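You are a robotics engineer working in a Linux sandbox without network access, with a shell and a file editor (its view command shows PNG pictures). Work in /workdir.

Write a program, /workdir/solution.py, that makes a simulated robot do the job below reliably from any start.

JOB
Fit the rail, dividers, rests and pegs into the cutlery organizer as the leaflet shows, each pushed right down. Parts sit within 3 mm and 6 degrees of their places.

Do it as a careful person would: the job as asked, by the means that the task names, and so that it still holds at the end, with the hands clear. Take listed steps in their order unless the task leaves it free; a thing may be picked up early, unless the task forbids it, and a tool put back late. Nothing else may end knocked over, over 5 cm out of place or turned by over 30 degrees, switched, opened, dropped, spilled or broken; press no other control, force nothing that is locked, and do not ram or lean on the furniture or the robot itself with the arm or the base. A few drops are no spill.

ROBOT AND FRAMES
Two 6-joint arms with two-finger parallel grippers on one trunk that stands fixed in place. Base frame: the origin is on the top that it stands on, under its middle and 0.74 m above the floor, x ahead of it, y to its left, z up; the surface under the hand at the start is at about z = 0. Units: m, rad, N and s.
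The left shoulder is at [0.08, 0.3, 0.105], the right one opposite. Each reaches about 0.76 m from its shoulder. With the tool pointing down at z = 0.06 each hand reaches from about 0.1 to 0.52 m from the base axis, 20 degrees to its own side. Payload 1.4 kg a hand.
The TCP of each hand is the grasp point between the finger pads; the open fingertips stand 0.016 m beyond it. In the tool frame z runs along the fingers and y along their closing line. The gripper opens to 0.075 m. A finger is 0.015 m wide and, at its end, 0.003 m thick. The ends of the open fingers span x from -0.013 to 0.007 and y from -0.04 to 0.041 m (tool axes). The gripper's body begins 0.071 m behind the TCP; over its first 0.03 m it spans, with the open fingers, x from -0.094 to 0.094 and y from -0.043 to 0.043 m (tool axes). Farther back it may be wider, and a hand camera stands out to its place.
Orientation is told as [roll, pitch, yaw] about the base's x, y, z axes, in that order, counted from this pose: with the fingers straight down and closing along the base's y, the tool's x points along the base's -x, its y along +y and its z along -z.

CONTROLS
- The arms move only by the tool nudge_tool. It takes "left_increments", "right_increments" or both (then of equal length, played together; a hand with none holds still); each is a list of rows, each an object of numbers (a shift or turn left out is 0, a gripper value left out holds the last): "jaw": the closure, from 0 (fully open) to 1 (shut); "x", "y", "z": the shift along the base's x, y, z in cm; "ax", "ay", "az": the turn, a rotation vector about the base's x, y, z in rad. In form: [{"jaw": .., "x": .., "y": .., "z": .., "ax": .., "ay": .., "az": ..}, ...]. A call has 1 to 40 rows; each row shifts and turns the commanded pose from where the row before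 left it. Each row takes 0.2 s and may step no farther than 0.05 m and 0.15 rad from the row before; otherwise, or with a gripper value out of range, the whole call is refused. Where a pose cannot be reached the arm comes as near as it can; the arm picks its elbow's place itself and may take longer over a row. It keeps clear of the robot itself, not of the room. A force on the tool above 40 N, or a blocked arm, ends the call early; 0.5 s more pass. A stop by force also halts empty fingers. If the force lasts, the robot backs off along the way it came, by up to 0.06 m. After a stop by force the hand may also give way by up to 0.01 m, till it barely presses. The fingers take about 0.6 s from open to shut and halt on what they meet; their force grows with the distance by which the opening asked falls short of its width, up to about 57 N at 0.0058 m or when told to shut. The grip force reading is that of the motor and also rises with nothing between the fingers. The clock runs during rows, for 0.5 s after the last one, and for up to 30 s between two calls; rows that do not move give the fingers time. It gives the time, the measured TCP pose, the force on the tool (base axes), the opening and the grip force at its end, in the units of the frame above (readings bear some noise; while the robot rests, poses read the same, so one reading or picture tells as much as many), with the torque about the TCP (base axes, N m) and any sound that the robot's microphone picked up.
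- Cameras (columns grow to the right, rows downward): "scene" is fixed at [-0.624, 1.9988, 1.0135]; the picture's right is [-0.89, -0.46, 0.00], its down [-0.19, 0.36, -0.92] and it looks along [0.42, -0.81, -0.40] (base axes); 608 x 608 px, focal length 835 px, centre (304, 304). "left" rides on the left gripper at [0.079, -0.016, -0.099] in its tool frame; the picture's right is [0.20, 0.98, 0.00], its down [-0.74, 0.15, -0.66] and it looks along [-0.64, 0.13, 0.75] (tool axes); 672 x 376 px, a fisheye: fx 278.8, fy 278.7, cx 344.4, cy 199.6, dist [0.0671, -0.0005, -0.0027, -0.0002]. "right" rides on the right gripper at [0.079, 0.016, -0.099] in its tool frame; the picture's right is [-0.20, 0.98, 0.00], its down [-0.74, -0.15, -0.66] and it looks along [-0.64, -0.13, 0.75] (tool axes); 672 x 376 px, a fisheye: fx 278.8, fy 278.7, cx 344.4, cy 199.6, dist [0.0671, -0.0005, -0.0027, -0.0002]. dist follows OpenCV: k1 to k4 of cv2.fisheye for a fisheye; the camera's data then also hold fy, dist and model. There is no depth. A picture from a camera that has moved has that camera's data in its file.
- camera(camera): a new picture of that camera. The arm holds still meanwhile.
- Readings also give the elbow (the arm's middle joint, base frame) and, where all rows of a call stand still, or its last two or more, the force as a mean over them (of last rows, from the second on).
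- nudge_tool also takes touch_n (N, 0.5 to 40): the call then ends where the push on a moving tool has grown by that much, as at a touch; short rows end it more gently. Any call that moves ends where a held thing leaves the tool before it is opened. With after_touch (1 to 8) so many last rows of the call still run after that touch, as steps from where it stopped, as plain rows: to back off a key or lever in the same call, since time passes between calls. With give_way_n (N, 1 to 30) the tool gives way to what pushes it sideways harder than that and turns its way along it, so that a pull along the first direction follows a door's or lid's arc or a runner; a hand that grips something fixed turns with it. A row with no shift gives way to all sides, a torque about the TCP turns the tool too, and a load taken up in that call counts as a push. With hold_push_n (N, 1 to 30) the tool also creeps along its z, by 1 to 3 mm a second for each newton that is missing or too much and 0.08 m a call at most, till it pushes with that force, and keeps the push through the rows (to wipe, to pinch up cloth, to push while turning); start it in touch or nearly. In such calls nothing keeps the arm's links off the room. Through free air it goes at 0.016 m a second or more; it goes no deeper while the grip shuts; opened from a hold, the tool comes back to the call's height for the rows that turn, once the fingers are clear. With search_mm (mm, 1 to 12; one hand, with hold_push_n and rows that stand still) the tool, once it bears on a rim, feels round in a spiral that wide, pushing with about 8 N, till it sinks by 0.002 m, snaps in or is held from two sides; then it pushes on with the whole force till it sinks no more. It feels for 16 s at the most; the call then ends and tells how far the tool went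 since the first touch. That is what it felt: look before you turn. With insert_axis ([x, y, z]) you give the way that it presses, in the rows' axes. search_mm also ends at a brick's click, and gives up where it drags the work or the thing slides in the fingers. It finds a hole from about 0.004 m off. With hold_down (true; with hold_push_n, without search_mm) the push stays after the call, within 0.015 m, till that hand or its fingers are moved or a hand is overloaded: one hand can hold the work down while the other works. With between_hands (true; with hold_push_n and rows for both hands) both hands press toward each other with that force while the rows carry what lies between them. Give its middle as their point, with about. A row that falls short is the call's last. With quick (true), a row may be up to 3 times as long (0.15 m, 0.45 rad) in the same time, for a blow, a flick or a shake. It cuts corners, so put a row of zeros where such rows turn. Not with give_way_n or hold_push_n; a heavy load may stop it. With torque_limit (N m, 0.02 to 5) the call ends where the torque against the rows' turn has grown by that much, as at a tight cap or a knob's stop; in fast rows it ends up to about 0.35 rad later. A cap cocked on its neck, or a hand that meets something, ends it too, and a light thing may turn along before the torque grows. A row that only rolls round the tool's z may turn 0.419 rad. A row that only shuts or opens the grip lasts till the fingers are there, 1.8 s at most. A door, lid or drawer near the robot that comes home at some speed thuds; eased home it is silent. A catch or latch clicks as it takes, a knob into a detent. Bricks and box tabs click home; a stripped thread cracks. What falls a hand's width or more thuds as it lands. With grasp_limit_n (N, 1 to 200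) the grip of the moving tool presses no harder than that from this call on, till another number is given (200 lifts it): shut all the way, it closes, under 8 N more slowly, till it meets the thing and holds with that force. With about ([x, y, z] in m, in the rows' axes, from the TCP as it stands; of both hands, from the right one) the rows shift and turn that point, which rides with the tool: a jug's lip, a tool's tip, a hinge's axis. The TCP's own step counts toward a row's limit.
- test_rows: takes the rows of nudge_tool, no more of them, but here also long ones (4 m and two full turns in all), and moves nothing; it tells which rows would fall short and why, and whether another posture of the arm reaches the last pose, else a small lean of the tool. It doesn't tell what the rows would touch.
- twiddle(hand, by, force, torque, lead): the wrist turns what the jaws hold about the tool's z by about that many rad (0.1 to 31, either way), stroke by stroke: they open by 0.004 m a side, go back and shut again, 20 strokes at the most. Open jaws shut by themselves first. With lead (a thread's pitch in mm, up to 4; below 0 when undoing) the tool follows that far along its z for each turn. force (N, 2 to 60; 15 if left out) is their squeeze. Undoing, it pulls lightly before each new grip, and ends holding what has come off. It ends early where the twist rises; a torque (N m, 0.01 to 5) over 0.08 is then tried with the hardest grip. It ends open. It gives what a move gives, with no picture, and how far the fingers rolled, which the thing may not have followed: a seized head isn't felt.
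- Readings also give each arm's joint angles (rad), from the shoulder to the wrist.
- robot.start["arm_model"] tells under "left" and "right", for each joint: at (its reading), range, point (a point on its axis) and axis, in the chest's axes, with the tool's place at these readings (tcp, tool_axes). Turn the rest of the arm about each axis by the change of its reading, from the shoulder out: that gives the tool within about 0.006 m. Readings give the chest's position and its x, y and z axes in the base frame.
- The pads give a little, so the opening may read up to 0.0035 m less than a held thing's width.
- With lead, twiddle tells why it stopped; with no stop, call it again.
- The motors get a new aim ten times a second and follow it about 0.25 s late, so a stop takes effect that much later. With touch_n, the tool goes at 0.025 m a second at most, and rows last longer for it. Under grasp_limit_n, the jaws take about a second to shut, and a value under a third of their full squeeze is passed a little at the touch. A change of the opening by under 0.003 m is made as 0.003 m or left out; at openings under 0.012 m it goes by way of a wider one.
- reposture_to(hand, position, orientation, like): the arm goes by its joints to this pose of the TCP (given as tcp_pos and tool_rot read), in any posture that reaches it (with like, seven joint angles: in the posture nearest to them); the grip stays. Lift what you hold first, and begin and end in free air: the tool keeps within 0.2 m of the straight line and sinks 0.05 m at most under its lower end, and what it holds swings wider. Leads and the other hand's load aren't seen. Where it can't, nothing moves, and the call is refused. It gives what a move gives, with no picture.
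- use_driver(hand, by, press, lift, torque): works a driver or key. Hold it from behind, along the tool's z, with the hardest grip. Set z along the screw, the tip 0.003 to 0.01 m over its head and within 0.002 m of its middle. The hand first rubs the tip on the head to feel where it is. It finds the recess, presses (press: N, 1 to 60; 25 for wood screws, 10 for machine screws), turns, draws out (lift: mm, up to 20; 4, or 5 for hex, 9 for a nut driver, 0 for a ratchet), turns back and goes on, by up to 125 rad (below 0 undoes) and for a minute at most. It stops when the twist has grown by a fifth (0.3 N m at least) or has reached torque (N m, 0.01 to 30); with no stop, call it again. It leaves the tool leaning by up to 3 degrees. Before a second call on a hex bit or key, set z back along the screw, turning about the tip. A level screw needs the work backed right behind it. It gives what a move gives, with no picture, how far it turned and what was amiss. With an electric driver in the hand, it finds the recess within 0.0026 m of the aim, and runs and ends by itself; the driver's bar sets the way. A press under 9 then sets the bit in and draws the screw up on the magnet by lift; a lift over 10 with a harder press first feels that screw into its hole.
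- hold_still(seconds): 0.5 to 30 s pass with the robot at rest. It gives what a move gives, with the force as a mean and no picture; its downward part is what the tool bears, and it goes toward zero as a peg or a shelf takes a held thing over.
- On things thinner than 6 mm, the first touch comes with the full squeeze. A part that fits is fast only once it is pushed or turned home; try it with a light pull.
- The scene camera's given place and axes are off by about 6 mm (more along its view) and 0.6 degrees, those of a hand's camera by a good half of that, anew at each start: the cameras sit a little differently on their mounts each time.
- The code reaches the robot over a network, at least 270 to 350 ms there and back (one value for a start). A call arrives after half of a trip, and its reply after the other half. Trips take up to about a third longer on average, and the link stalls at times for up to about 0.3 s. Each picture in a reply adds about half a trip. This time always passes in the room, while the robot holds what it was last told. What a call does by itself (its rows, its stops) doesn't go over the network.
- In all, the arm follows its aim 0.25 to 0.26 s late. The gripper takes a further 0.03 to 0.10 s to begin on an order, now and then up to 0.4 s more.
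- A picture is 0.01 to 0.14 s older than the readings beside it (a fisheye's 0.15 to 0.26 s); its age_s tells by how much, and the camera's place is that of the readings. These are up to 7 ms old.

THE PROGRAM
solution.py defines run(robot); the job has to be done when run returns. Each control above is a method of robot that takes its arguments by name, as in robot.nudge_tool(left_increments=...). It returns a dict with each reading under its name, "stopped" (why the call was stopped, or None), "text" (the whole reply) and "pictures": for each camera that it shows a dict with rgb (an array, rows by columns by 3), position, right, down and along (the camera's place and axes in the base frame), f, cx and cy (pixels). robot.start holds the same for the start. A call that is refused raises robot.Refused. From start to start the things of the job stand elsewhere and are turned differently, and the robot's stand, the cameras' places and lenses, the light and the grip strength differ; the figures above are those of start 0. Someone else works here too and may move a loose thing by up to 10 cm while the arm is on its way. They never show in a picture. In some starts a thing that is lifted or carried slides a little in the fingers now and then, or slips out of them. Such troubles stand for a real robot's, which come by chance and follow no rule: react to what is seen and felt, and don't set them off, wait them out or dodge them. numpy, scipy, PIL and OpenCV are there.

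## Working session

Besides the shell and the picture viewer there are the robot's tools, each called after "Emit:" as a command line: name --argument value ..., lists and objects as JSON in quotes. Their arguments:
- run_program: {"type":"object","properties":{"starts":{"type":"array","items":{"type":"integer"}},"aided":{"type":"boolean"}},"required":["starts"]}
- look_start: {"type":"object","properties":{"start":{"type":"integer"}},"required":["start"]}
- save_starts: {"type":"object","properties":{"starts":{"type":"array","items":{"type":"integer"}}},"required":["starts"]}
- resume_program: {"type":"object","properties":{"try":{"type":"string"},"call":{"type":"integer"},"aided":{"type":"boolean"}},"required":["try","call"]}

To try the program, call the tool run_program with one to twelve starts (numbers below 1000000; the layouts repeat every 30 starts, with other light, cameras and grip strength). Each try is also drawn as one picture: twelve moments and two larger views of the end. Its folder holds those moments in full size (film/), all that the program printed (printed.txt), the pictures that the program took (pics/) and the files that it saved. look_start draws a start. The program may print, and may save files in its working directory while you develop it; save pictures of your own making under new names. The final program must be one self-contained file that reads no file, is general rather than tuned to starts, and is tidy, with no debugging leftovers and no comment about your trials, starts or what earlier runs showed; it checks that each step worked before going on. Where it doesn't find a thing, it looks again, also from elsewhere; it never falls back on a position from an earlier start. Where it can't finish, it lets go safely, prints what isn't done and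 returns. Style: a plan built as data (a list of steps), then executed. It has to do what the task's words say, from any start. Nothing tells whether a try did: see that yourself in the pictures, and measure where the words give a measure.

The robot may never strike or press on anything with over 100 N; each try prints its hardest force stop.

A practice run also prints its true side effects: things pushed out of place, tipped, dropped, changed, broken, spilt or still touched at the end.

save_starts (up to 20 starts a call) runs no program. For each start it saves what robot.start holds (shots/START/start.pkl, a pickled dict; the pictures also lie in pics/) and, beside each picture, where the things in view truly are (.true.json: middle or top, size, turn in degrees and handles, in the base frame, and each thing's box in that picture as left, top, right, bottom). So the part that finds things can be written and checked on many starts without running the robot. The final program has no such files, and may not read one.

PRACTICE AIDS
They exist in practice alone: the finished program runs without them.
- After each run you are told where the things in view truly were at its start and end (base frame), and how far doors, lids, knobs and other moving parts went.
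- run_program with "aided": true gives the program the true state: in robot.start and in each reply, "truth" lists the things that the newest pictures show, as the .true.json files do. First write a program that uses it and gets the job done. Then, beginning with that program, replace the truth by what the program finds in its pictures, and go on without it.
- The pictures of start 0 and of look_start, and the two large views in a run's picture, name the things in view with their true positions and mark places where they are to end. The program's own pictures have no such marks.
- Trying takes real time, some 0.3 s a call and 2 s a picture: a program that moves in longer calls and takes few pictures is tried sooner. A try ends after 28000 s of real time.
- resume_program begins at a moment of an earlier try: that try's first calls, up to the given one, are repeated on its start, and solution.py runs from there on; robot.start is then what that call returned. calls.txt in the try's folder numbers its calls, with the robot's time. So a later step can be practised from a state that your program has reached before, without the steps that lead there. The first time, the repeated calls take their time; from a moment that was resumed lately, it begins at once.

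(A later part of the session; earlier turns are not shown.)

```bash
cd /workdir; cat src/e_hand.py src/f_room.py
```

```text
# ---------------------------------------------------------------- arms

UPPER_ARM, FOREARM, WRIST, TOOL = 0.264, (0.245, 0.06), 0.074, np.array([0.044, 0, 0.1663])
DOWN = pose(turn=np.diag([-1.0, 1.0, -1.0]))
FLANGE = DOWN @ pose(TOOL)
JOINT_AXES = np.eye(3)[[2, 1, 1, 1, 0, 2]]
JOINT_SPINS = np.array([np.pad(skew(axis), (0, 1)) for axis in JOINT_AXES])
JOINT_PLACES = np.array([shift(), shift(0.02), shift(z=UPPER_ARM), shift(FOREARM[0], 0, FOREARM[1]), shift(z=-WRIST), shift()])
JOINT_DOUBTS = (1.0, 1.2, 1.2, 3.0, 1.5, 1.5)
STRAIGHT_ELBOW = math.atan2(FOREARM[1], FOREARM[0]) - math.pi / 2
WANDER = spread(0.25, 1.0)
FULL_OPENING = 75.5 * MM
MOST_TRIM = np.array([0.02, 0.04, 0.06, 0.04, 0.025, 0.025])

# A tremor of the joints that hardly moves the TCP, but keeps their friction from holding the tool off its way.
TREMOR = np.array([0.008, 0.014, -0.014, 0.014, -0.014, -0.014])

# Balls (x, y, z, radius) that outline a finger, the gripper's body and the camera, in the tool frame.
FINGER_BALLS = MM * np.vstack([
    along([(6, 1.5, 15, 1.4), (6, 6, -12, 1.5), (6, 10, -20, 2), (5, 22, -50, 3), (5, 23, -64, 4)], 6),
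    along([(6, 1.5, -4, 1.5), (5, 3, -60, 3)], 9),
    along([(-3.6, 1.5, 15, 1.4), (-17.5, 1.5, 1, 1.5), (-29.5, 3, -17, 2), (-44, 5, -31, 3), (-64, 7, -48, 4),
           (-92, 9, -66, 5)], 7),
    along([(-8, 4, -4, 1.5), (-12, 8, -22, 2), (-28, 15, -50, 4)], 9)])
BODY_BALLS = MM * np.vstack([
    along([(6, -40, -72, 8), (-96, -40, -72, 8), (-96, 40, -72, 8), (6, 40, -72, 8), (6, -40, -72, 8)], 18),
    [(x, y, -86, 24) for x in (-78, -44, -10) for y in (-25, 0, 25)],
    [(-43, 0, z, 38) for z in (-115, -145, -175)]])
CAMERA_BALLS = MM * np.array([(87, 16, -110, 21), (62, 12, -120, 13), (40, 9, -120, 13), (18, 6, -120, 13)])
NO_BALLS = np.zeros((0, 4))
ARM_RADIUS = 0.04


def links(joints):
    angles = np.asarray(joints)[..., None, None]
    return JOINT_PLACES + np.sin(angles) * JOINT_SPINS + (1 - np.cos(angles)) * (JOINT_SPINS @ JOINT_SPINS)


class Hand:
    """An arm with its gripper and camera.

    Joint angles are kept as turns about JOINT_AXES. A pose is "read" as the motors report it,
    or "true" as the belief has it. The robot is told only steps, and its soft joints sag, so `aim`
    holds the angles at which the arm would now rest in free air, and is trimmed by the readings.
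    The kinematics take single poses or stacks of them.
    """

    def __init__(self, robot, belief, name):
        self.robot, self.name, self.side = robot, name, 1 if name == "left" else -1
        self.foot = np.array([0.06, 0.3 * self.side, 0.105])
        ranges = np.array(robot.start["arm_model"][name]["range"])
        self.low, self.high = np.sort([self._turns(column) for column in ranges.T], axis=0)
        self.low[2] = STRAIGHT_ELBOW + 0.25
        self.chain = [Node(belief, None, pose(self.foot), spread((0.5, 1.0, 0.3), 5))]
        for axis, doubt in zip(JOINT_AXES, JOINT_DOUBTS):
            self.chain.append(Node(belief, self.chain[-1], np.eye(4), spread(axis * doubt + 0.05, 0.4)))
        self.tool = Node(belief, self.chain[-1], FLANGE, WANDER)
        mount = turn(z=-self.side * 11.67 * DEG) @ turn(y=-41.07 * DEG) @ turn(z=90 * DEG)
        self.camera = Node(belief, self.tool, shift(0.0792, -0.0163 * self.side, -0.099) @ mount, spread(0.35, (2, 2, 4.5)))
        self.home = np.array([1.15 * self.side, -0.15, 0.0, -0.4, 0.0, 0.0])
        self.joints = self.load = self.view = None
        self.take(robot.start)
        self.reset_aim()

    def _turns(self, angles):
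        heading, shoulder, _, elbow, bend, swing, roll = angles
        return np.array([-self.side * heading, shoulder, elbow - math.pi / 2, bend - math.pi / 2,
                         self.side * (swing - math.pi / 2), self.side * roll])

    def take(self, reply):
        """Follow the readings of a reply."""
        joints = self._turns(reply[self.name + "_joint angles"])
        if self.joints is not None:
            self.tool.fade(math.exp(-norm(joints - self.joints) / 0.8), WANDER)
        self.joints = joints
        for node, link in zip(self.chain[1:], links(joints)):
            node.local = link
        self.opening = reply[self.name + "_gripper_width"]
        self.force = np.array(reply[self.name + "_ft_force"])
        if norm(self.force) > 8:
            self.tool.blur(WANDER * (norm(self.force) / 12) ** 2)

    def reset_aim(self):
        self.aim, self.trim = self.joints, np.zeros(6)

    def trim_aim(self):
        """Take in what the arm falls short by in free air; the limit keeps an unseen contact from building up."""
        trim = self.trim + 0.6 * (self.joints - self.aim)
        trim /= max(1, (abs(trim) / MOST_TRIM).max())
        self.aim, self.trim = self.aim + trim - self.trim, trim

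    def lag(self):
        """The twist by which the tool is off its aim, in the tool's frame."""
        return twist(inverse(self.read_pose(self.aim)) @ self.read_pose(self.joints))

    def read_pose(self, joints):
        return functools.reduce(np.matmul, np.moveaxis(links(joints), -3, 0), pose(self.foot)) @ FLANGE

    def true_frames(self, joints):
        """The true frames of the foot, of the six joints and of the tool."""
        frames = [self.chain[0].frame]
        for node, link in zip(self.chain[1:], np.moveaxis(links(joints), -3, 0)):
            frames.append(frames[-1] @ link @ node.error)
        return frames + [frames[-1] @ FLANGE @ self.tool.error]

    def true_pose(self, joints):
        return self.true_frames(joints)[-1]

    def _joints_for(self, read):
        x, y, z = np.moveaxis(read[..., :3, 3] - read[..., :3, :3] @ TOOL - self.foot, -1, 0)
        heading = np.arctan2(y, x)
        rows = np.moveaxis((read @ DOWN)[..., :3, :3], (-2, -1), (0, 1))
        ahead, aside = np.cos(heading) * rows[0] + np.sin(heading) * rows[1], np.cos(heading) * rows[1] - np.sin(heading) * rows[0]
        pitch = np.arctan2(ahead[2], rows[2, 2])
        out, up = np.hypot(x, y) - JOINT_PLACES[1, 0, 3] + WRIST * np.sin(pitch), z + WRIST * np.cos(pitch)
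        forearm = math.hypot(*FOREARM)
        bend = np.arccos(np.clip((out ** 2 + up ** 2 - UPPER_ARM ** 2 - forearm ** 2) / (2 * UPPER_ARM * forearm), -1, 1))
        shoulder = np.arctan2(out, up) - np.arctan2(forearm * np.sin(bend), UPPER_ARM + forearm * np.cos(bend))
        elbow = bend + STRAIGHT_ELBOW
        return np.stack([heading, shoulder, elbow, pitch - shoulder - elbow,
                         np.arcsin(np.clip(-aside[2], -1, 1)), np.arctan2(aside[0], aside[1])], -1)

    def solve(self, goal):
        """Joint angles that truly bring the tool to `goal`; out of reach, their slack is negative."""
        joints = self._joints_for(goal)
        for _ in range(3):
            joints = self._joints_for(goal @ inverse(self.true_pose(joints)) @ self.read_pose(joints))
        return joints

    def reaches(self, joints):
        return ((joints > self.low) & (joints < self.high)).all(-1)

    def slack(self, joints):
        """How far the nearest joint is from its stop; a nearly straight elbow counts as one, for it is inexact."""
        return np.minimum(np.minimum(joints - self.low, self.high - joints).min(-1), 0.6 * (joints[..., 2] - self.low[2] - 0.25))

    def cramp(self, joints):
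        """From 0 to 1, how likely the robot is to hold the hand back for coming too near the arm's own foot."""
        palm = carry(self.read_pose(joints), [(-0.02, 0, -0.045)])[..., 0, :] - self.foot * (1, 1, 0)
        gap = np.linalg.norm(palm - np.clip(palm, (0, -0.03, 0), (0, 0.03, 0.046)), axis=-1)
        return np.clip((0.142 - gap) / 0.024, 0, 1)

    def balls(self, joints, opening, load):
        """Balls (x, y, z, radius) round the gripper with its load, the forearm and the upper arm."""
        frames, body = self.true_frames(joints), np.vstack([BODY_BALLS, CAMERA_BALLS * (1, -self.side, 1, 1), load])
        shut = np.vstack([FINGER_BALLS, FINGER_BALLS * (1, -1, 1, 1), body])
        sides = np.repeat([(0, 0.5, 0), (0, -0.5, 0), (0, 0, 0)], [len(FINGER_BALLS)] * 2 + [len(body)], axis=0)
        shoulder, elbow, wrist = (frame[..., :3, 3] for frame in frames[2:5])
        groups = ((carry(frames[-1], shut[:, :3] + np.multiply.outer(opening, sides)), shut[:, 3:]),
                  (np.linspace(wrist, elbow, 6, axis=-2), ARM_RADIUS), (np.linspace(elbow, shoulder, 6, axis=-2), ARM_RADIUS))
        return [np.concatenate([centres, radii + 0 * centres[..., :1]], -1) for centres, radii in groups]

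    def load_balls(self):
        return NO_BALLS if self.load is None else self.load.balls_in(self.tool.frame)

    def nudge(self, rows, **options):
        try:
            reply = self.robot.nudge_tool(**{self.name + "_increments": rows}, **options)
        except self.robot.Refused as refusal:
            raise Trouble(f"the {self.name} arm refused to move: {refusal}") from refusal
        self.take(reply)
        if reply["stopped"] or "out of reach" in reply["text"]:
            self.reset_aim()
            raise Trouble(f"the {self.name} arm was stopped: {reply['stopped'] or 'out of reach'}")

    def play(self, path=(), jaw=None, pace=1.0, pause=0):
        """Move the aim through a list of joint angles, then stand still for `pause` rows."""
        poses = [self.read_pose(self.aim)]
        for start, end in zip([self.aim, *path], path):
            count = 1
            while True:
                steps = self.read_pose(np.linspace(start, end, count + 1))
                size = max(max(norm(b[:3, 3] - a[:3, 3]) / 0.04, norm(rotvec(b @ inverse(a))) / 0.13)
                           for a, b in zip(steps, steps[1:])) / pace
                if size <= 1:
                    break
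                count = max(count + 1, math.ceil(count * size))
            poses.extend(steps[1:])
        shifts = np.diff([np.round(frame[:3, 3] * 100, 2) for frame in poses], axis=0)  # the robot takes whole 0.1 mm
        rows = [dict(zip(("x", "y", "z", "ax", "ay", "az"), map(float, (*step, *rotvec(b @ inverse(a))))))
                for step, a, b in zip(shifts, poses, poses[1:])] + [{"x": 0.0} for _ in range(pause)]
        rows = rows or [{}]
        if jaw is not None:
            rows[0]["jaw"] = min(1.0, max(0.0, 1 - jaw / FULL_OPENING))
        for first in range(0, len(rows), 40):
            self.nudge(rows[first:first + 40])
        self.aim = path[-1] if len(path) else self.aim

    def creep(self, poses):
        """Move the tool exactly through these true poses, one to a row, with a tremor that dies away at the end."""
        path = self.solve(np.array([*poses] + [poses[-1]] * max(3, 8 - len(poses))))
        if not self.reaches(path).all():
            raise Trouble(f"the {self.name} arm is at the end of its reach")
        beats = np.arange(len(path))[::-1]
        self.play(list(path + np.outer((-1) ** beats * np.minimum(beats / 5, 1), TREMOR)), pause=1)


# ---------------------------------------------------------------- room to move

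MAST = Shape([(-38, 38, -38, 38, 0, 66), (-250, 30, -34, 34, 0, 900)], rods=[(0, 0, 52, 0, 44)])
ARM_BASE = Shape([(-38, 38, -102, 102, 0, 12), (-42, 42, -42, 42, 0, 130)])
RESTING_ARM = Shape([(-60, 50, -85, 50, 100, 450), (0, 260, 0, 500, 200, 450)])
LEAFLET = Shape([(0, 200, -320, 320, 0, 310)])
UNSEEN = Shape([(-100, 700, -900, 900, 0, 95), (530, 700, -900, 900, 0, 300),
                (-300, 0, 420, 900, 0, 900), (-300, 0, -900, -420, 0, 900)])
SURROUNDINGS = Shape([(680, 900, -1200, 1200, 0, 900), (-300, 0, 720, 1200, 0, 900), (-300, 0, -1200, -720, 0, 900)])
LEAFLET_LEAN = 26 * DEG
FAR = 0.025
BERTHS = (0.024, 0.015, 0.007)
RAISE = np.array([0, -0.8, 0.1, 0.2, 0, 0])


class Room:
    """Tells how near an arm would come to the table, the things and the robot, and finds ways round them.

    Only one arm works at a time; the other is taken to be at its home.
    """

    def __init__(self, hands, things):
        self.hands, self.things = hands, things
        self.robot = [(MAST, np.eye(4))] + [(ARM_BASE, shift(*hand.foot[:2])) for hand in hands]
        self.fences = [(UNSEEN, np.eye(4))]
        self.random = np.random.default_rng(0)

    def solids(self, skip=()):
        return self.robot + self.fences + [(thing.shape, thing.frame) for thing in self.things if thing not in skip]

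    @staticmethod
    def ball_gaps(balls, solids):
        """The gap between each ball and the nearest solid; gaps over FAR are told as FAR."""
        centres, radii = balls[..., :3], balls[..., 3]
        gaps = np.full(radii.shape, FAR)
        low, high = (centres - radii[..., None]).reshape(-1, 3).min(0), (centres + radii[..., None]).reshape(-1, 3).max(0)
        for shape, frame in solids:
            corners = carry(frame, shape.corners)
            if (corners.min(0) < high + FAR).all() and (corners.max(0) > low - FAR).all():
                gaps = np.minimum(gaps, shape.distance(carry(inverse(frame), centres), FAR + radii) - radii)
        return gaps

    def gap(self, hand, joints, opening, load=NO_BALLS, skip=()):
        """The smallest gap round the arm at each of a stack of joint angles."""
        gripper, forearm, upper_arm = hand.balls(joints, opening, load)
        balls = np.concatenate([gripper, forearm], -2)
        other_arm = RESTING_ARM, np.diag([1, -hand.side, 1, 1]) @ shift(hand.foot[0], abs(hand.foot[1]))
        gaps = np.minimum(self.ball_gaps(balls, self.solids(skip) + [other_arm]), balls[..., 2] - balls[..., 3])
        offsets = gripper[..., None, :3] - upper_arm[..., None, :, :3]
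        own = np.sqrt(np.einsum("...k,...k", offsets, offsets)).min(-1) - gripper[..., 3] - ARM_RADIUS
        return np.minimum(gaps.min(-1), own.min(-1))

    def gap_now(self, hand):
        return self.gap(hand, hand.joints, hand.opening, hand.load_balls(), [hand.load])

    def route(self, hand, goal, opening, berth):
        """Joint angles that lead to the goal with a berth that narrows only toward the ends, or None."""
        load, skip = hand.load_balls(), [hand.load]
        ends = np.array([hand.aim, goal])
        end_poses = hand.true_pose(ends)
        end_gaps = self.gap(hand, ends, opening, load, skip)
        probes = np.vstack([[(0, 0, 0), (0.09, 0, -0.11), (-0.09, 0, -0.07)], load[::max(1, len(load) // 4), :3]])

        def free(a, b):
            sweep = np.linalg.norm(np.diff(carry(hand.true_pose(np.linspace(a, b, 5)), probes), axis=0), axis=2).sum(0).max()
            steps = np.linspace(a, b, 3 + int(sweep / 0.008))
            away = np.linalg.norm(hand.true_pose(steps)[:, None, :3, 3] - end_poses[:, :3, 3], axis=2)
            needed = np.minimum((end_gaps - 0.7 * MM + 0.25 * np.maximum(away - 0.03, 0)).min(1), berth)
            return all((self.gap(hand, steps[some], opening, load, skip) >= needed[some]).all()
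                       for some in (slice(2, None, 5), slice(None)))

        if free(*ends):
            return [goal]
        trees = [[[ends[0]]], [[ends[1]]]]
        for attempt in range(300):
            side = attempt % 2
            if attempt < 8:
                stem, joints = trees[side][0], hand.solve(shift(z=0.025 * (attempt // 2 + 1)) @ end_poses[side])
            else:
                stem = trees[side][self.random.integers(len(trees[side]))]
                jump = self.random.uniform(0.03, min(0.6, 0.1 + attempt / 300)) * (RAISE + 0.5 * self.random.standard_normal(6))
                joints = np.clip(stem[-1] + jump, hand.low + 0.07, hand.high - 0.07)
            if hand.slack(joints) < 0.02 or not free(stem[-1], joints):
                continue
            trees[side].append(stem + [joints])
            partners = sorted(trees[1 - side], key=lambda branch: 0.05 * norm(branch[-1] - joints) - hand.true_pose(branch[-1])[2, 3])
            for partner in partners[:2]:
                if free(joints, partner[-1]):
                    path = (stem + [joints] + partner[::-1])[::1 - 2 * side]
                    for k in range(len(path) - 2, 0, -1):
                        if free(path[k - 1], path[k + 1]):
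                            del path[k]
                    return path[1:]
        return None

    def paced(self, hand, path, opening):
        """The path cut into steps of one row each, the shorter the nearer the arm is to something."""
        corners = np.array([hand.aim, *path])
        fine = np.vstack([np.linspace(a, b, 2 + int(norm(b - a) / 0.02))[1:] for a, b in zip(corners, corners[1:])])
        places = hand.true_pose(np.vstack([corners[:1], fine]))[:, :3, 3]
        lengths = np.maximum(np.linalg.norm(np.diff(places, axis=0), axis=1),
                             0.25 * abs(np.diff(fine, axis=0, prepend=corners[:1])).max(1))
        to_corner = np.linalg.norm(places[1:, None] - hand.true_pose(corners)[:, :3, 3], axis=2).min(1)
        strides = np.minimum(1.5 * self.gap(hand, fine, opening, hand.load_balls(), [hand.load]), 0.01 + 0.6 * to_corner)
        rows = np.append(0, np.cumsum(lengths / np.clip(strides, 0.007, 0.035)))
        marks = np.linspace(0, rows[-1], math.ceil(rows[-1]) + 1)[1:]
        return list(np.stack([np.interp(marks, rows, column) for column in np.vstack([corners[:1], fine]).T], 1))

    def travel(self, hand, goal, jaw=None):
        """Take the arm to these joint angles, after the other has gone home."""
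        for other in self.hands:
            if other is not hand and goal is not hand.home and norm(other.aim - other.home) > 0.12:
                self.travel(other, other.home)
        opening = max(hand.opening, jaw or 0)
        for berth in BERTHS:
            path = self.route(hand, goal, opening, berth)
            if path:
                hand.play(self.paced(hand, path, opening), jaw=jaw, pause=2)
                return hand.reset_aim()
        raise Trouble(f"no free way for the {hand.name} arm")
```

```bash
cd /workdir; cat src/h_plan.py; cat dev/trace.py; cat dev/ed.py dev/mk.sh
```

```text
# ---------------------------------------------------------------- grips and places

PLAY = 7 * MM
CLEAR = 40 * MM
LEG_COST = 6.0

Grip = collections.namedtuple("Grip", "tool width cost")

# One carry of a part. `places` are its seat, its origin and the stopovers, `to_go` the cost left from each.
Leg = collections.namedtuple("Leg", "cost part hand grip places to_go")
SEAT, ORIGIN = 0, 1


def tool_at(x, z, yaw, tilt):
    """A tool pose in a part's frame: the TCP at x, z (mm), the wrist tilted toward the camera's side."""
    return flat(x * MM, 0, yaw, z * MM) @ turn(y=-tilt) @ DOWN


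def tilt_cost(tilt):
    return ((tilt - 0.2) / 0.4) ** 2


def plate_grips(length, notches):
    """Grips on a plate's faces. The camera should see enough of the plate to tell where its far end is,
    and an end or a notch, to tell if it slides."""
    def cost(x, ahead):
        shown = min(80, length / 2 - x * ahead)
        marked = any(15 < (mark - x) * ahead < 70 for mark in (-length / 2, *notches, length / 2))
        return 1.5 * ((length / 2 + abs(x)) / shown / 3) ** 2 + 4 * (not marked) + (x / 120) ** 2

    reach = length / 2 - 22
    return [Grip(tool_at(x, 35, yaw, tilt), 6 * MM, cost(x, -math.cos(yaw)) + tilt_cost(tilt))
            for x in np.linspace(-reach, reach, 1 + 2 * max(2, round(reach / 14)))
            if all(abs(x - notch) > 16 for notch in notches)
            for yaw in (0, math.pi) for tilt in (-0.3, -0.1, 0.05, 0.2, 0.35, 0.5, 0.62)]


def end_grip(z, tilt):
    """A grip on a rest's two ends, from above or from its side; one halfway between stands a lying rest up."""
    return Grip(shift(0, -10 * MM * np.clip(tilt / 0.7, -1, 1)) @ tool_at(0, z, math.pi / 2, tilt), 45.6 * MM, 2)


def prong_grip(x, yaw, tilt):
    """A grip on a lying rest, from its underside to an outer prong, good only to move it to a better spot."""
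    return Grip(shift(z=14.9 * MM) @ turn(x=90 * DEG) @ tool_at(x, 10.5, yaw, tilt), 29.8 * MM, 4 + tilt_cost(tilt))


TILTS = np.arange(-27, 28) * 0.075
GRIPS = {
    RAIL: plate_grips(368, SLOTS),
    LONG_DIVIDER: plate_grips(248, ()),
    SHORT_DIVIDER: plate_grips(73, ()),
    PEG: [Grip(tool_at(0, 52, 0, tilt), 17.8 * MM, min(tilt_cost(tilt), 4)) for tilt in TILTS],
    REST: [Grip(tool_at(x, z, 0, tilt), 17.8 * MM, tilt_cost(tilt) + (x / 12) ** 2 + (z - 23) / 8)
           for x in (-12, -6, 0, 6, 12) for z in (23, 27) for tilt in np.arange(-4, 8) * 0.1]
    + [end_grip(z, tilt) for z in (12, 18, 24) for tilt in TILTS]
    + [prong_grip(x, yaw, tilt) for x in (-19, 19) for yaw in (0, math.pi) for tilt in (0, 0.2, 0.4)],
}


class Place:
    """A pose for a part of this shape, in a fixture or on the table.

    `gates` are the heights above it at which the part must pass a narrow spot on its way down,
    and `rise` is the height at which it is free.
    """

    def __init__(self, shape, fixture, local):
        self.shape, self.fixture, self.local = shape, fixture, local
        in_tray, pinned = fixture is not None and fixture.shape is TRAY, shape in PINNED
        self.rise = (RIM - FLOOR + 6 + PIN * pinned) * MM if in_tray else CLEAR
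        if fixture is None:
            self.gates = []
        elif pinned:
            self.gates = [44 * MM, PIN * MM] if in_tray and shape is REST else [PIN * MM]
        elif in_tray:
            self.gates = [44 * MM] if shape is RAIL else [44 * MM, 22 * MM]
        else:
            self.gates = [15 * MM]

    @property
    def frame(self):
        return self.local if self.fixture is None else self.fixture.frame @ self.local

    def nearest_turn(self, frame):
        return min(self.shape.turns, key=lambda other: norm(self.frame @ other - frame))

    def holds(self, part):
        off = inverse(self.frame @ self.nearest_turn(part.frame)) @ part.frame
        askew = norm(rotvec(off)) * (part.shape is not PEG)
        return part.parent is self.fixture and norm(off[:3, 3]) < 2.5 * MM and askew < 4 * DEG


class Planner:
    """Chooses the hand and the grip for a part, and stopovers where no single grip will do.

    It shuns tool poses like those in `failures`, at which something has gone wrong.
    """

    def __init__(self, bench):
        self.bench, self.room = bench, bench.room
        self.failures = {hand: [] for hand in bench.hands}

    def efforts(self, hand, part, places, grips, least_gap=0.8 * MM):
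        """How hard each grip is at each place and each of the part's turns; infinite where it can't be done."""
        tools = np.array([place.frame for place in places])[:, None, None] @ part.shape.turns @ np.array([[grip.tool] for grip in grips])
        widths, rises = np.array([grip.width for grip in grips]), np.array([place.rise for place in places])
        result = np.full(tools.shape[:3], np.inf)
        index = np.argwhere((tools[..., 2, 2] < -0.4) & (abs(tools[..., 2, 1]) < 0.2))
        for chunk in np.array_split(index, 1 + len(index) // 300):
            low = tools[tuple(chunk.T)]
            joints = hand.solve(np.array([low, low + np.multiply.outer(rises[chunk[:, 0]], shift(z=1) - shift())]))
            slack = hand.slack(joints).min(0)
            good = slack > 0.025
            if good.any():
                gap = self.room.gap(hand, joints[0, good], widths[chunk[good, 1]] + 2 * PLAY, skip=[part])
                cost = (0.1 / slack[good]) ** 2 + (7 * MM / (np.maximum(gap, 0) + 2 * MM)) ** 2 + 3 * np.maximum(-gap, 0) / MM
                cost += (low[good, 2, 1] / 0.1) ** 2 + 2 * LEG_COST * hand.cramp(joints[:, good]).max(0)
                for failed in self.failures[hand]:
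                    cost += LEG_COST * np.exp(-(((low[good] - failed) * (2, 2, 2, 50)) ** 2).sum((1, 2)))
                result[tuple(chunk[good].T)] = np.where(gap > least_gap, cost, np.inf)
        return result

    def table(self, part, places, wanted):
        """Efforts at the best turn, by place, hand and grip; grips that aren't wanted are left infinite."""
        grips = GRIPS[part.shape]
        result = np.full((len(places), *wanted.shape), np.inf)
        for k, hand in enumerate(self.room.hands):
            if wanted[k].any() and places:
                result[:, k, wanted[k]] = self.efforts(hand, part, places, list(itertools.compress(grips, wanted[k]))).min(2)
        return result + [grip.cost / 2 for grip in grips]

    def free(self, part, places):
        """Those of the places at which the part would be clear of all else."""
        def is_free(place):
            balls = np.hstack([carry(place.frame, part.shape.balls[:, :3]), part.shape.balls[:, 3:]])
            gap = self.room.ball_gaps(balls, self.room.solids([part, place.fixture])).min()
            return gap > (8 if place.fixture else 18) * MM and (abs(balls[:, 1] - self.bench.middle) < TABLE_REACH).all()

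        return list(filter(is_free, places))

    def table_spots(self, part, attitude):
        spots = itertools.product((0.11, 0.16, 0.23, 0.3, 0.37), np.arange(-0.56, 0.57, 0.07), np.arange(0, 360, 45) * DEG)
        return self.free(part, [Place(part.shape, None, flat(x, self.bench.middle + y, yaw) @ attitude) for x, y, yaw in spots])

    def stopovers(self, part):
        """Free holes for a part with a pin; free spots on the table for one that can stay as it lies or stands."""
        places, shape = [], part.shape
        if shape in PINNED:
            yaws = np.arange(0, 180, 22.5 if shape is REST else 180) * DEG
            places += self.free(part, [Place(shape, self.bench.board, flat(x, y, yaw, z)) for x, y, _, z in BOARD.holes for yaw in yaws])
        if shape not in PINNED or part.frame[2, 2] < 0.5:
            places += self.table_spots(part, min(ATTITUDES[shape], key=lambda attitude: norm(attitude[2, :3] - part.frame[2, :3])))
        return places

    def last_resorts(self, part):
        """Spots at which a held part can be laid on the table, however it lies in the fingers."""
        attitude = tool_at(0, 0, 0, 0.2) @ part.own
        lowest = (carry(attitude, part.shape.balls[:, :3])[:, 2] - part.shape.balls[:, 3]).min()
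        return self.table_spots(part, shift(z=max(-lowest, 20 * MM)) @ attitude)

    @staticmethod
    def tolls(part, places):
        return np.array([2 * norm(place.frame[:2, 3] - part.frame[:2, 3]) + (place.fixture is None) for place in places])

    def first_leg(self, part, seat, stages):
        """The first leg of the cheapest way to the seat with up to so many legs; its cost is infinite if there is none."""
        grips, places = GRIPS[part.shape], [seat, Place(part.shape, part.parent, part.own)]
        wanted = np.ones((len(self.room.hands), len(grips)), bool)
        efforts = self.table(part, places, wanted)
        if stages > 1:
            places += self.stopovers(part)
            wanted = wanted if stages > 2 else np.isfinite(efforts).any(0)
            efforts = np.concatenate([efforts, self.table(part, places[2:], wanted)])
        to_go = np.where(np.arange(len(places)) == SEAT, 0, np.inf)
        for _ in range(stages):
            costs = efforts + (efforts + to_go[:, None, None]).min(0) + LEG_COST
            to_go = np.minimum(to_go, costs.min((1, 2)) + self.tolls(part, places))
        side, number = np.unravel_index(costs[ORIGIN].argmin(), costs[ORIGIN].shape)
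        hand, grip = self.room.hands[side], grips[number]
        best_turn = part.shape.turns[self.efforts(hand, part, [places[ORIGIN]], [grip]).argmin()]
        return Leg(to_go[ORIGIN], part, hand, grip._replace(tool=best_turn @ grip.tool), places, to_go)

    def plan(self, parts, seat):
        """The first leg for whichever of these parts is easiest to bring to the seat."""
        for stages in (1, 2, 3):
            best = min((self.first_leg(part, seat, stages) for part in parts), key=lambda leg: leg.cost)
            if best.cost < (stages + 1) * LEG_COST + 3 * stages - 1:
                break
        if not np.isfinite(best.cost):
            raise Trouble(f"no grip brings a {parts[0].name} to its place")
        return best

    def destination(self, leg):
        """Where to take the part as it now lies in the hand."""
        part, grip = leg.part, leg.grip._replace(tool=inverse(leg.part.own))
        costs = self.efforts(leg.hand, part, leg.places, [grip], -2 * MM)[:, 0] + leg.to_go[:, None]
        places = leg.places
        for spares, toll in ((self.stopovers, 3), (self.last_resorts, 5)):
            if costs.min() > leg.cost + toll * LEG_COST and (spare := spares(part)):
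                extra = self.efforts(leg.hand, part, spare, [grip])[:, 0] + self.tolls(part, spare)[:, None]
                places, costs = places + spare, np.vstack([costs, extra + leg.cost + (toll - 0.5) * LEG_COST])
        if not np.isfinite(costs.min()):
            raise Trouble(f"the {part.name} can't be set down as it is held")
        number, best_turn = np.unravel_index(costs.argmin(), costs.shape)
        return Place(part.shape, places[number].fixture, places[number].local @ part.shape.turns[best_turn])


# ---- development trace (not part of the final program)
import pickle, time, traceback
np.set_printoptions(precision=1,suppress=True,linewidth=200)
LOG=[]; MOVES=[]; STATE=dict(bench=None,calls=0,t=0,truth=None)
OUT=open('trace.txt','w')
def say(*a): print('[%d t%.0f p%d]'%(STATE['calls'],STATE['t'],len(LOG)-1),*a,flush=True,file=OUT)
class Spy:
    def __init__(s,r): s.r=r; s.start=r.start; s.Refused=r.Refused; STATE['truth']=r.start.get('truth')
    def __getattr__(s,n):
        f=getattr(s.r,n)
        def g(**k):
            STATE['calls']+=1; o=f(**k); STATE['t']=o.get('time',STATE['t']); STATE['truth']=o.get('truth',STATE['truth'])
            if o.get('stopped') or 'sound' in o.get('text','') or 'out of reach' in o.get('text',''): say('STOP/SOUND',o.get('stopped'),[l for l in o['text'].split('\n') if not l.startswith(('left_','right_','chest','time'))][:4])
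            return o
        return g
def snap(b,h): return dict(mount=h.camera.own,cam=h.camera.frame,things=[(t.name,t.frame) for t in b.things])
_picture=Bench.picture
def picture(s,h,reply=None):
    v=_picture(s,h,reply); STATE['bench']=s
    LOG.append(dict(hand=h.name,jpg=cv2.imencode('.png',v.rgb.astype(np.uint8))[1],data=dict(f=v.focal[0],fy=v.focal[1],cx=v.centre[0],cy=v.centre[1],dist=v.dist,position=v.given[:3,3],right=v.given[:3,0],down=v.given[:3,1],along=v.given[:3,2]),opening=h.opening,joints=h.joints,truth=STATE['truth'],fits=[],call=STATE['calls'],load=s.things.index(h.load) if h.load else None,**snap(s,h)))
    v.entry=LOG[-1]; return v
Bench.picture=picture
_fit=Bench.fit
def fit(s,v,t,upset=0):
    f=_fit(s,v,t,upset); f.view=v; f.guess=s.belief.relation(v.hand.camera,t)[0]
    v.entry['fits'].append(dict(thing=s.things.index(t),guess=f.guess,frame=f.frame,doubt=f.news[1],support=f.support,count=f.count,cost=f.cost,wide=np.ndim(upset)>0,parents=[s.things.index(u.parent) if u.parent in s.things else None for u in s.things],**snap(s,v.hand))); return f
Bench.fit=fit
_accept=Bench.accept
def accept(s,t,f,least):
    ok=_accept(s,t,f,least); d=twist(inverse(f.guess)@f.frame)
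    say('   fit %s %.2f n%d c%.0f'%(t.name,f.support,f.count,f.cost),np.r_[d[3:]*1000,np.degrees(d[:3])],'WIDE' if np.ndim(f.upset) else '','' if ok else 'REJECT')
    f.view.entry.update(snap(s,f.view.hand)); return ok
Bench.accept=accept
_play=Hand.play
def play(s,path=(),**k):
    before=s.joints
    try: _play(s,path,**k)
    finally: MOVES.append(dict(hand=s.name,before=before,path=np.array(path),aim=s.aim,joints=s.joints,force=s.force,opening=s.opening,call=STATE['calls'],load=s.load.name if s.load else None))
Hand.play=play
def traced(cls,name,fmt=lambda *a,**k:''):
    f=getattr(cls,name)
    def g(s,*a,**k):
        say(name,fmt(*a,**k))
        try: return f(s,*a,**k)
        except Trouble as e: say('TROUBLE in',name,e); raise
    setattr(cls,name,g)
traced(Bench,'find_fixture',lambda t,h:'%s %s'%(t.name,h[:2,3]*1000)); traced(Bench,'find_part',lambda t:'%s %s'%(t.name,t.frame[:3,3]*1000)); traced(Bench,'examine',lambda t,n:n*1000)
_fp=Bench.footprint
def fp(s,v,t):
    r=_fp(s,v,t); say('   footprint %s %.2f'%(t.name,r[0]),r[1][:2,3]*1000,'%.0f'%(yaw_of(r[1])/DEG)); return r
Bench.footprint=fp
def off(h,place): return (misfit(h.load,place.frame)@place.frame[:3,:3]*1000).ravel()
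traced(Job,'fit',lambda st:'=========== '+st.name)
traced(Job,'pick',lambda l:'%s %s cost %.1f at %s tool %s tilt %.2f'%(l.part.name,l.hand.name,l.cost,l.part.frame[:3,3]*1000,l.grip.tool[:3,3]*1000,math.acos(-l.grip.tool[2,2])))
traced(Job,'insert',lambda h,p:'%s %s'%(p.fixture.name if p.fixture else None,p.frame[:3,3]*1000))
def after(cls,name,fmt):
    f=getattr(cls,name)
    def g(s,*a,**k):
        r=f(s,*a,**k); say(name,fmt(s,r,*a,**k)); return r
    setattr(cls,name,g)
after(Job,'watch',lambda s,r,h,p:'%s F%s w%.1f'%(off(h,p),h.force,h.opening*1000))
after(Job,'thread',lambda s,r,h,p,se,g,b:'gate %.0f try %s read %s F%s lag %.0f %s'%(g*1000,se.offset*1000,off(h,p),h.force,h.lag()[1]*1000,'met %s %s'%(r[0].ravel()*1000,r[1]) if r else 'free'))
traced(Bench,'feel_load',lambda v,e:'FEEL %.1f'%(e*1000))
traced(Search,'jammed',lambda o,e:'JAM')
after(Job,'pick',lambda s,r,l:'done, slid %s w%.1f'%(twist(l.part.own@l.grip.tool)*[57,57,57,1000,1000,1000],l.hand.opening*1000))
after(Planner,'destination',lambda s,r,l:'%s %s'%(r.fixture.name if r.fixture else None,r.frame[:3,3]*1000))
after(Bench,'examine',lambda s,r,t,p:'-> %s %s %s tilt %.0f'%(r,t.parent and t.parent.name,t.frame[:3,3]*1000,math.acos(min(1,t.frame[2,2]))/DEG))
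after(Job,'inspect',lambda s,r:[a.name for a,b in r]); traced(Job,'inspect'); traced(Job,'put'); traced(Bench,'find',lambda t,p:t.name); traced(Job,'back_off'); traced(Planner,'plan')
_back=Job.back_off
def back(s):
    STATE['troubles']=STATE.get('troubles',0)+1
    if STATE['troubles']>LIMIT: raise RuntimeError('development limit')
    _back(s)
Job.back_off=back; LIMIT=10
def dump():
    pickle.dump(LOG,open('log.pkl','wb')); pickle.dump(MOVES,open('moves.pkl','wb'))
    for t in STATE['bench'].things: say('END',t.name,(carry(t.frame,(t.shape.low+t.shape.high)/2)*1000),'yaw %.1f tilt %.1f'%(yaw_of(t.frame)/DEG,math.acos(min(1,t.frame[2,2]))/DEG))
    print('cpu %.0f'%time.process_time(),'pictures',len(LOG),'troubles',STATE.get('troubles',1)-1,'jams',open('trace.txt').read().count('JAM'))
_run=run
NAMES={RAIL:'cross rail',LONG_DIVIDER:'long divider',SHORT_DIVIDER:'short divider',PEG:'dish peg',REST:'cutlery rest'}
def judge(robot):
    T=robot.camera(camera='scene').get('truth')
    if not T: return
    T=T+[u for e in LOG[-3:] for u in e['truth']]
    pickle.dump(T,open('end.pkl','wb'))
    t=[t for t in T if t['name']=='cutlery organizer'][0]; F=inverse(flat(*t['centre'][:2],t['yaw']*DEG)); bad=[]; worst=[0,0]
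    for st in PLAN:
        C=[(norm(carry(F,u['centre'])[:2]*1000-(st.x,st.y)),u) for u in T if u['name']==NAMES[st.shape]]
        if not C: bad.append(st.name+'?'); continue
        d,u=min(C,key=lambda c:c[0]); a=0 if st.shape is PEG else abs((u['yaw']-t['yaw']-st.yaw+90)%180-90); z=u['centre'][2]*1000-{PEG:43,REST:25}.get(st.shape,37)
        if d>3 or a>5 or abs(z)>1.5: bad.append('%s(%.0f,%.0f,%.0f)'%(st.name,d,a,z))
        else: worst=np.maximum(worst,(d,a))
    print('JUDGE','OK' if not bad else 'BAD '+' '.join(bad[:4])+' n%d'%len(bad),worst)
def run(robot):
    try:
        try: _run(Spy(robot))
        finally: judge(robot)
    except Exception as e: say(traceback.format_exc()); print('CRASH',repr(e))
    finally: dump()
def sub(f,a,b,n=1):
    f='/workdir/'+f; s=open(f).read(); assert a in s,(f,a); open(f,'w').write(s.replace(a,b,n))
def span(f,a,b,new):
    f='/workdir/'+f; s=open(f).read(); i=s.index(a); j=s.index(b,i+1) if b else len(s); open(f,'w').write(s[:i]+new+s[j:])
#!/bin/bash
# usage: dev/mk.sh [experiment.py]
cd /workdir; cat src/*.py $1 > solution.py; python3 -m py_compile solution.py && wc -l solution.py
```

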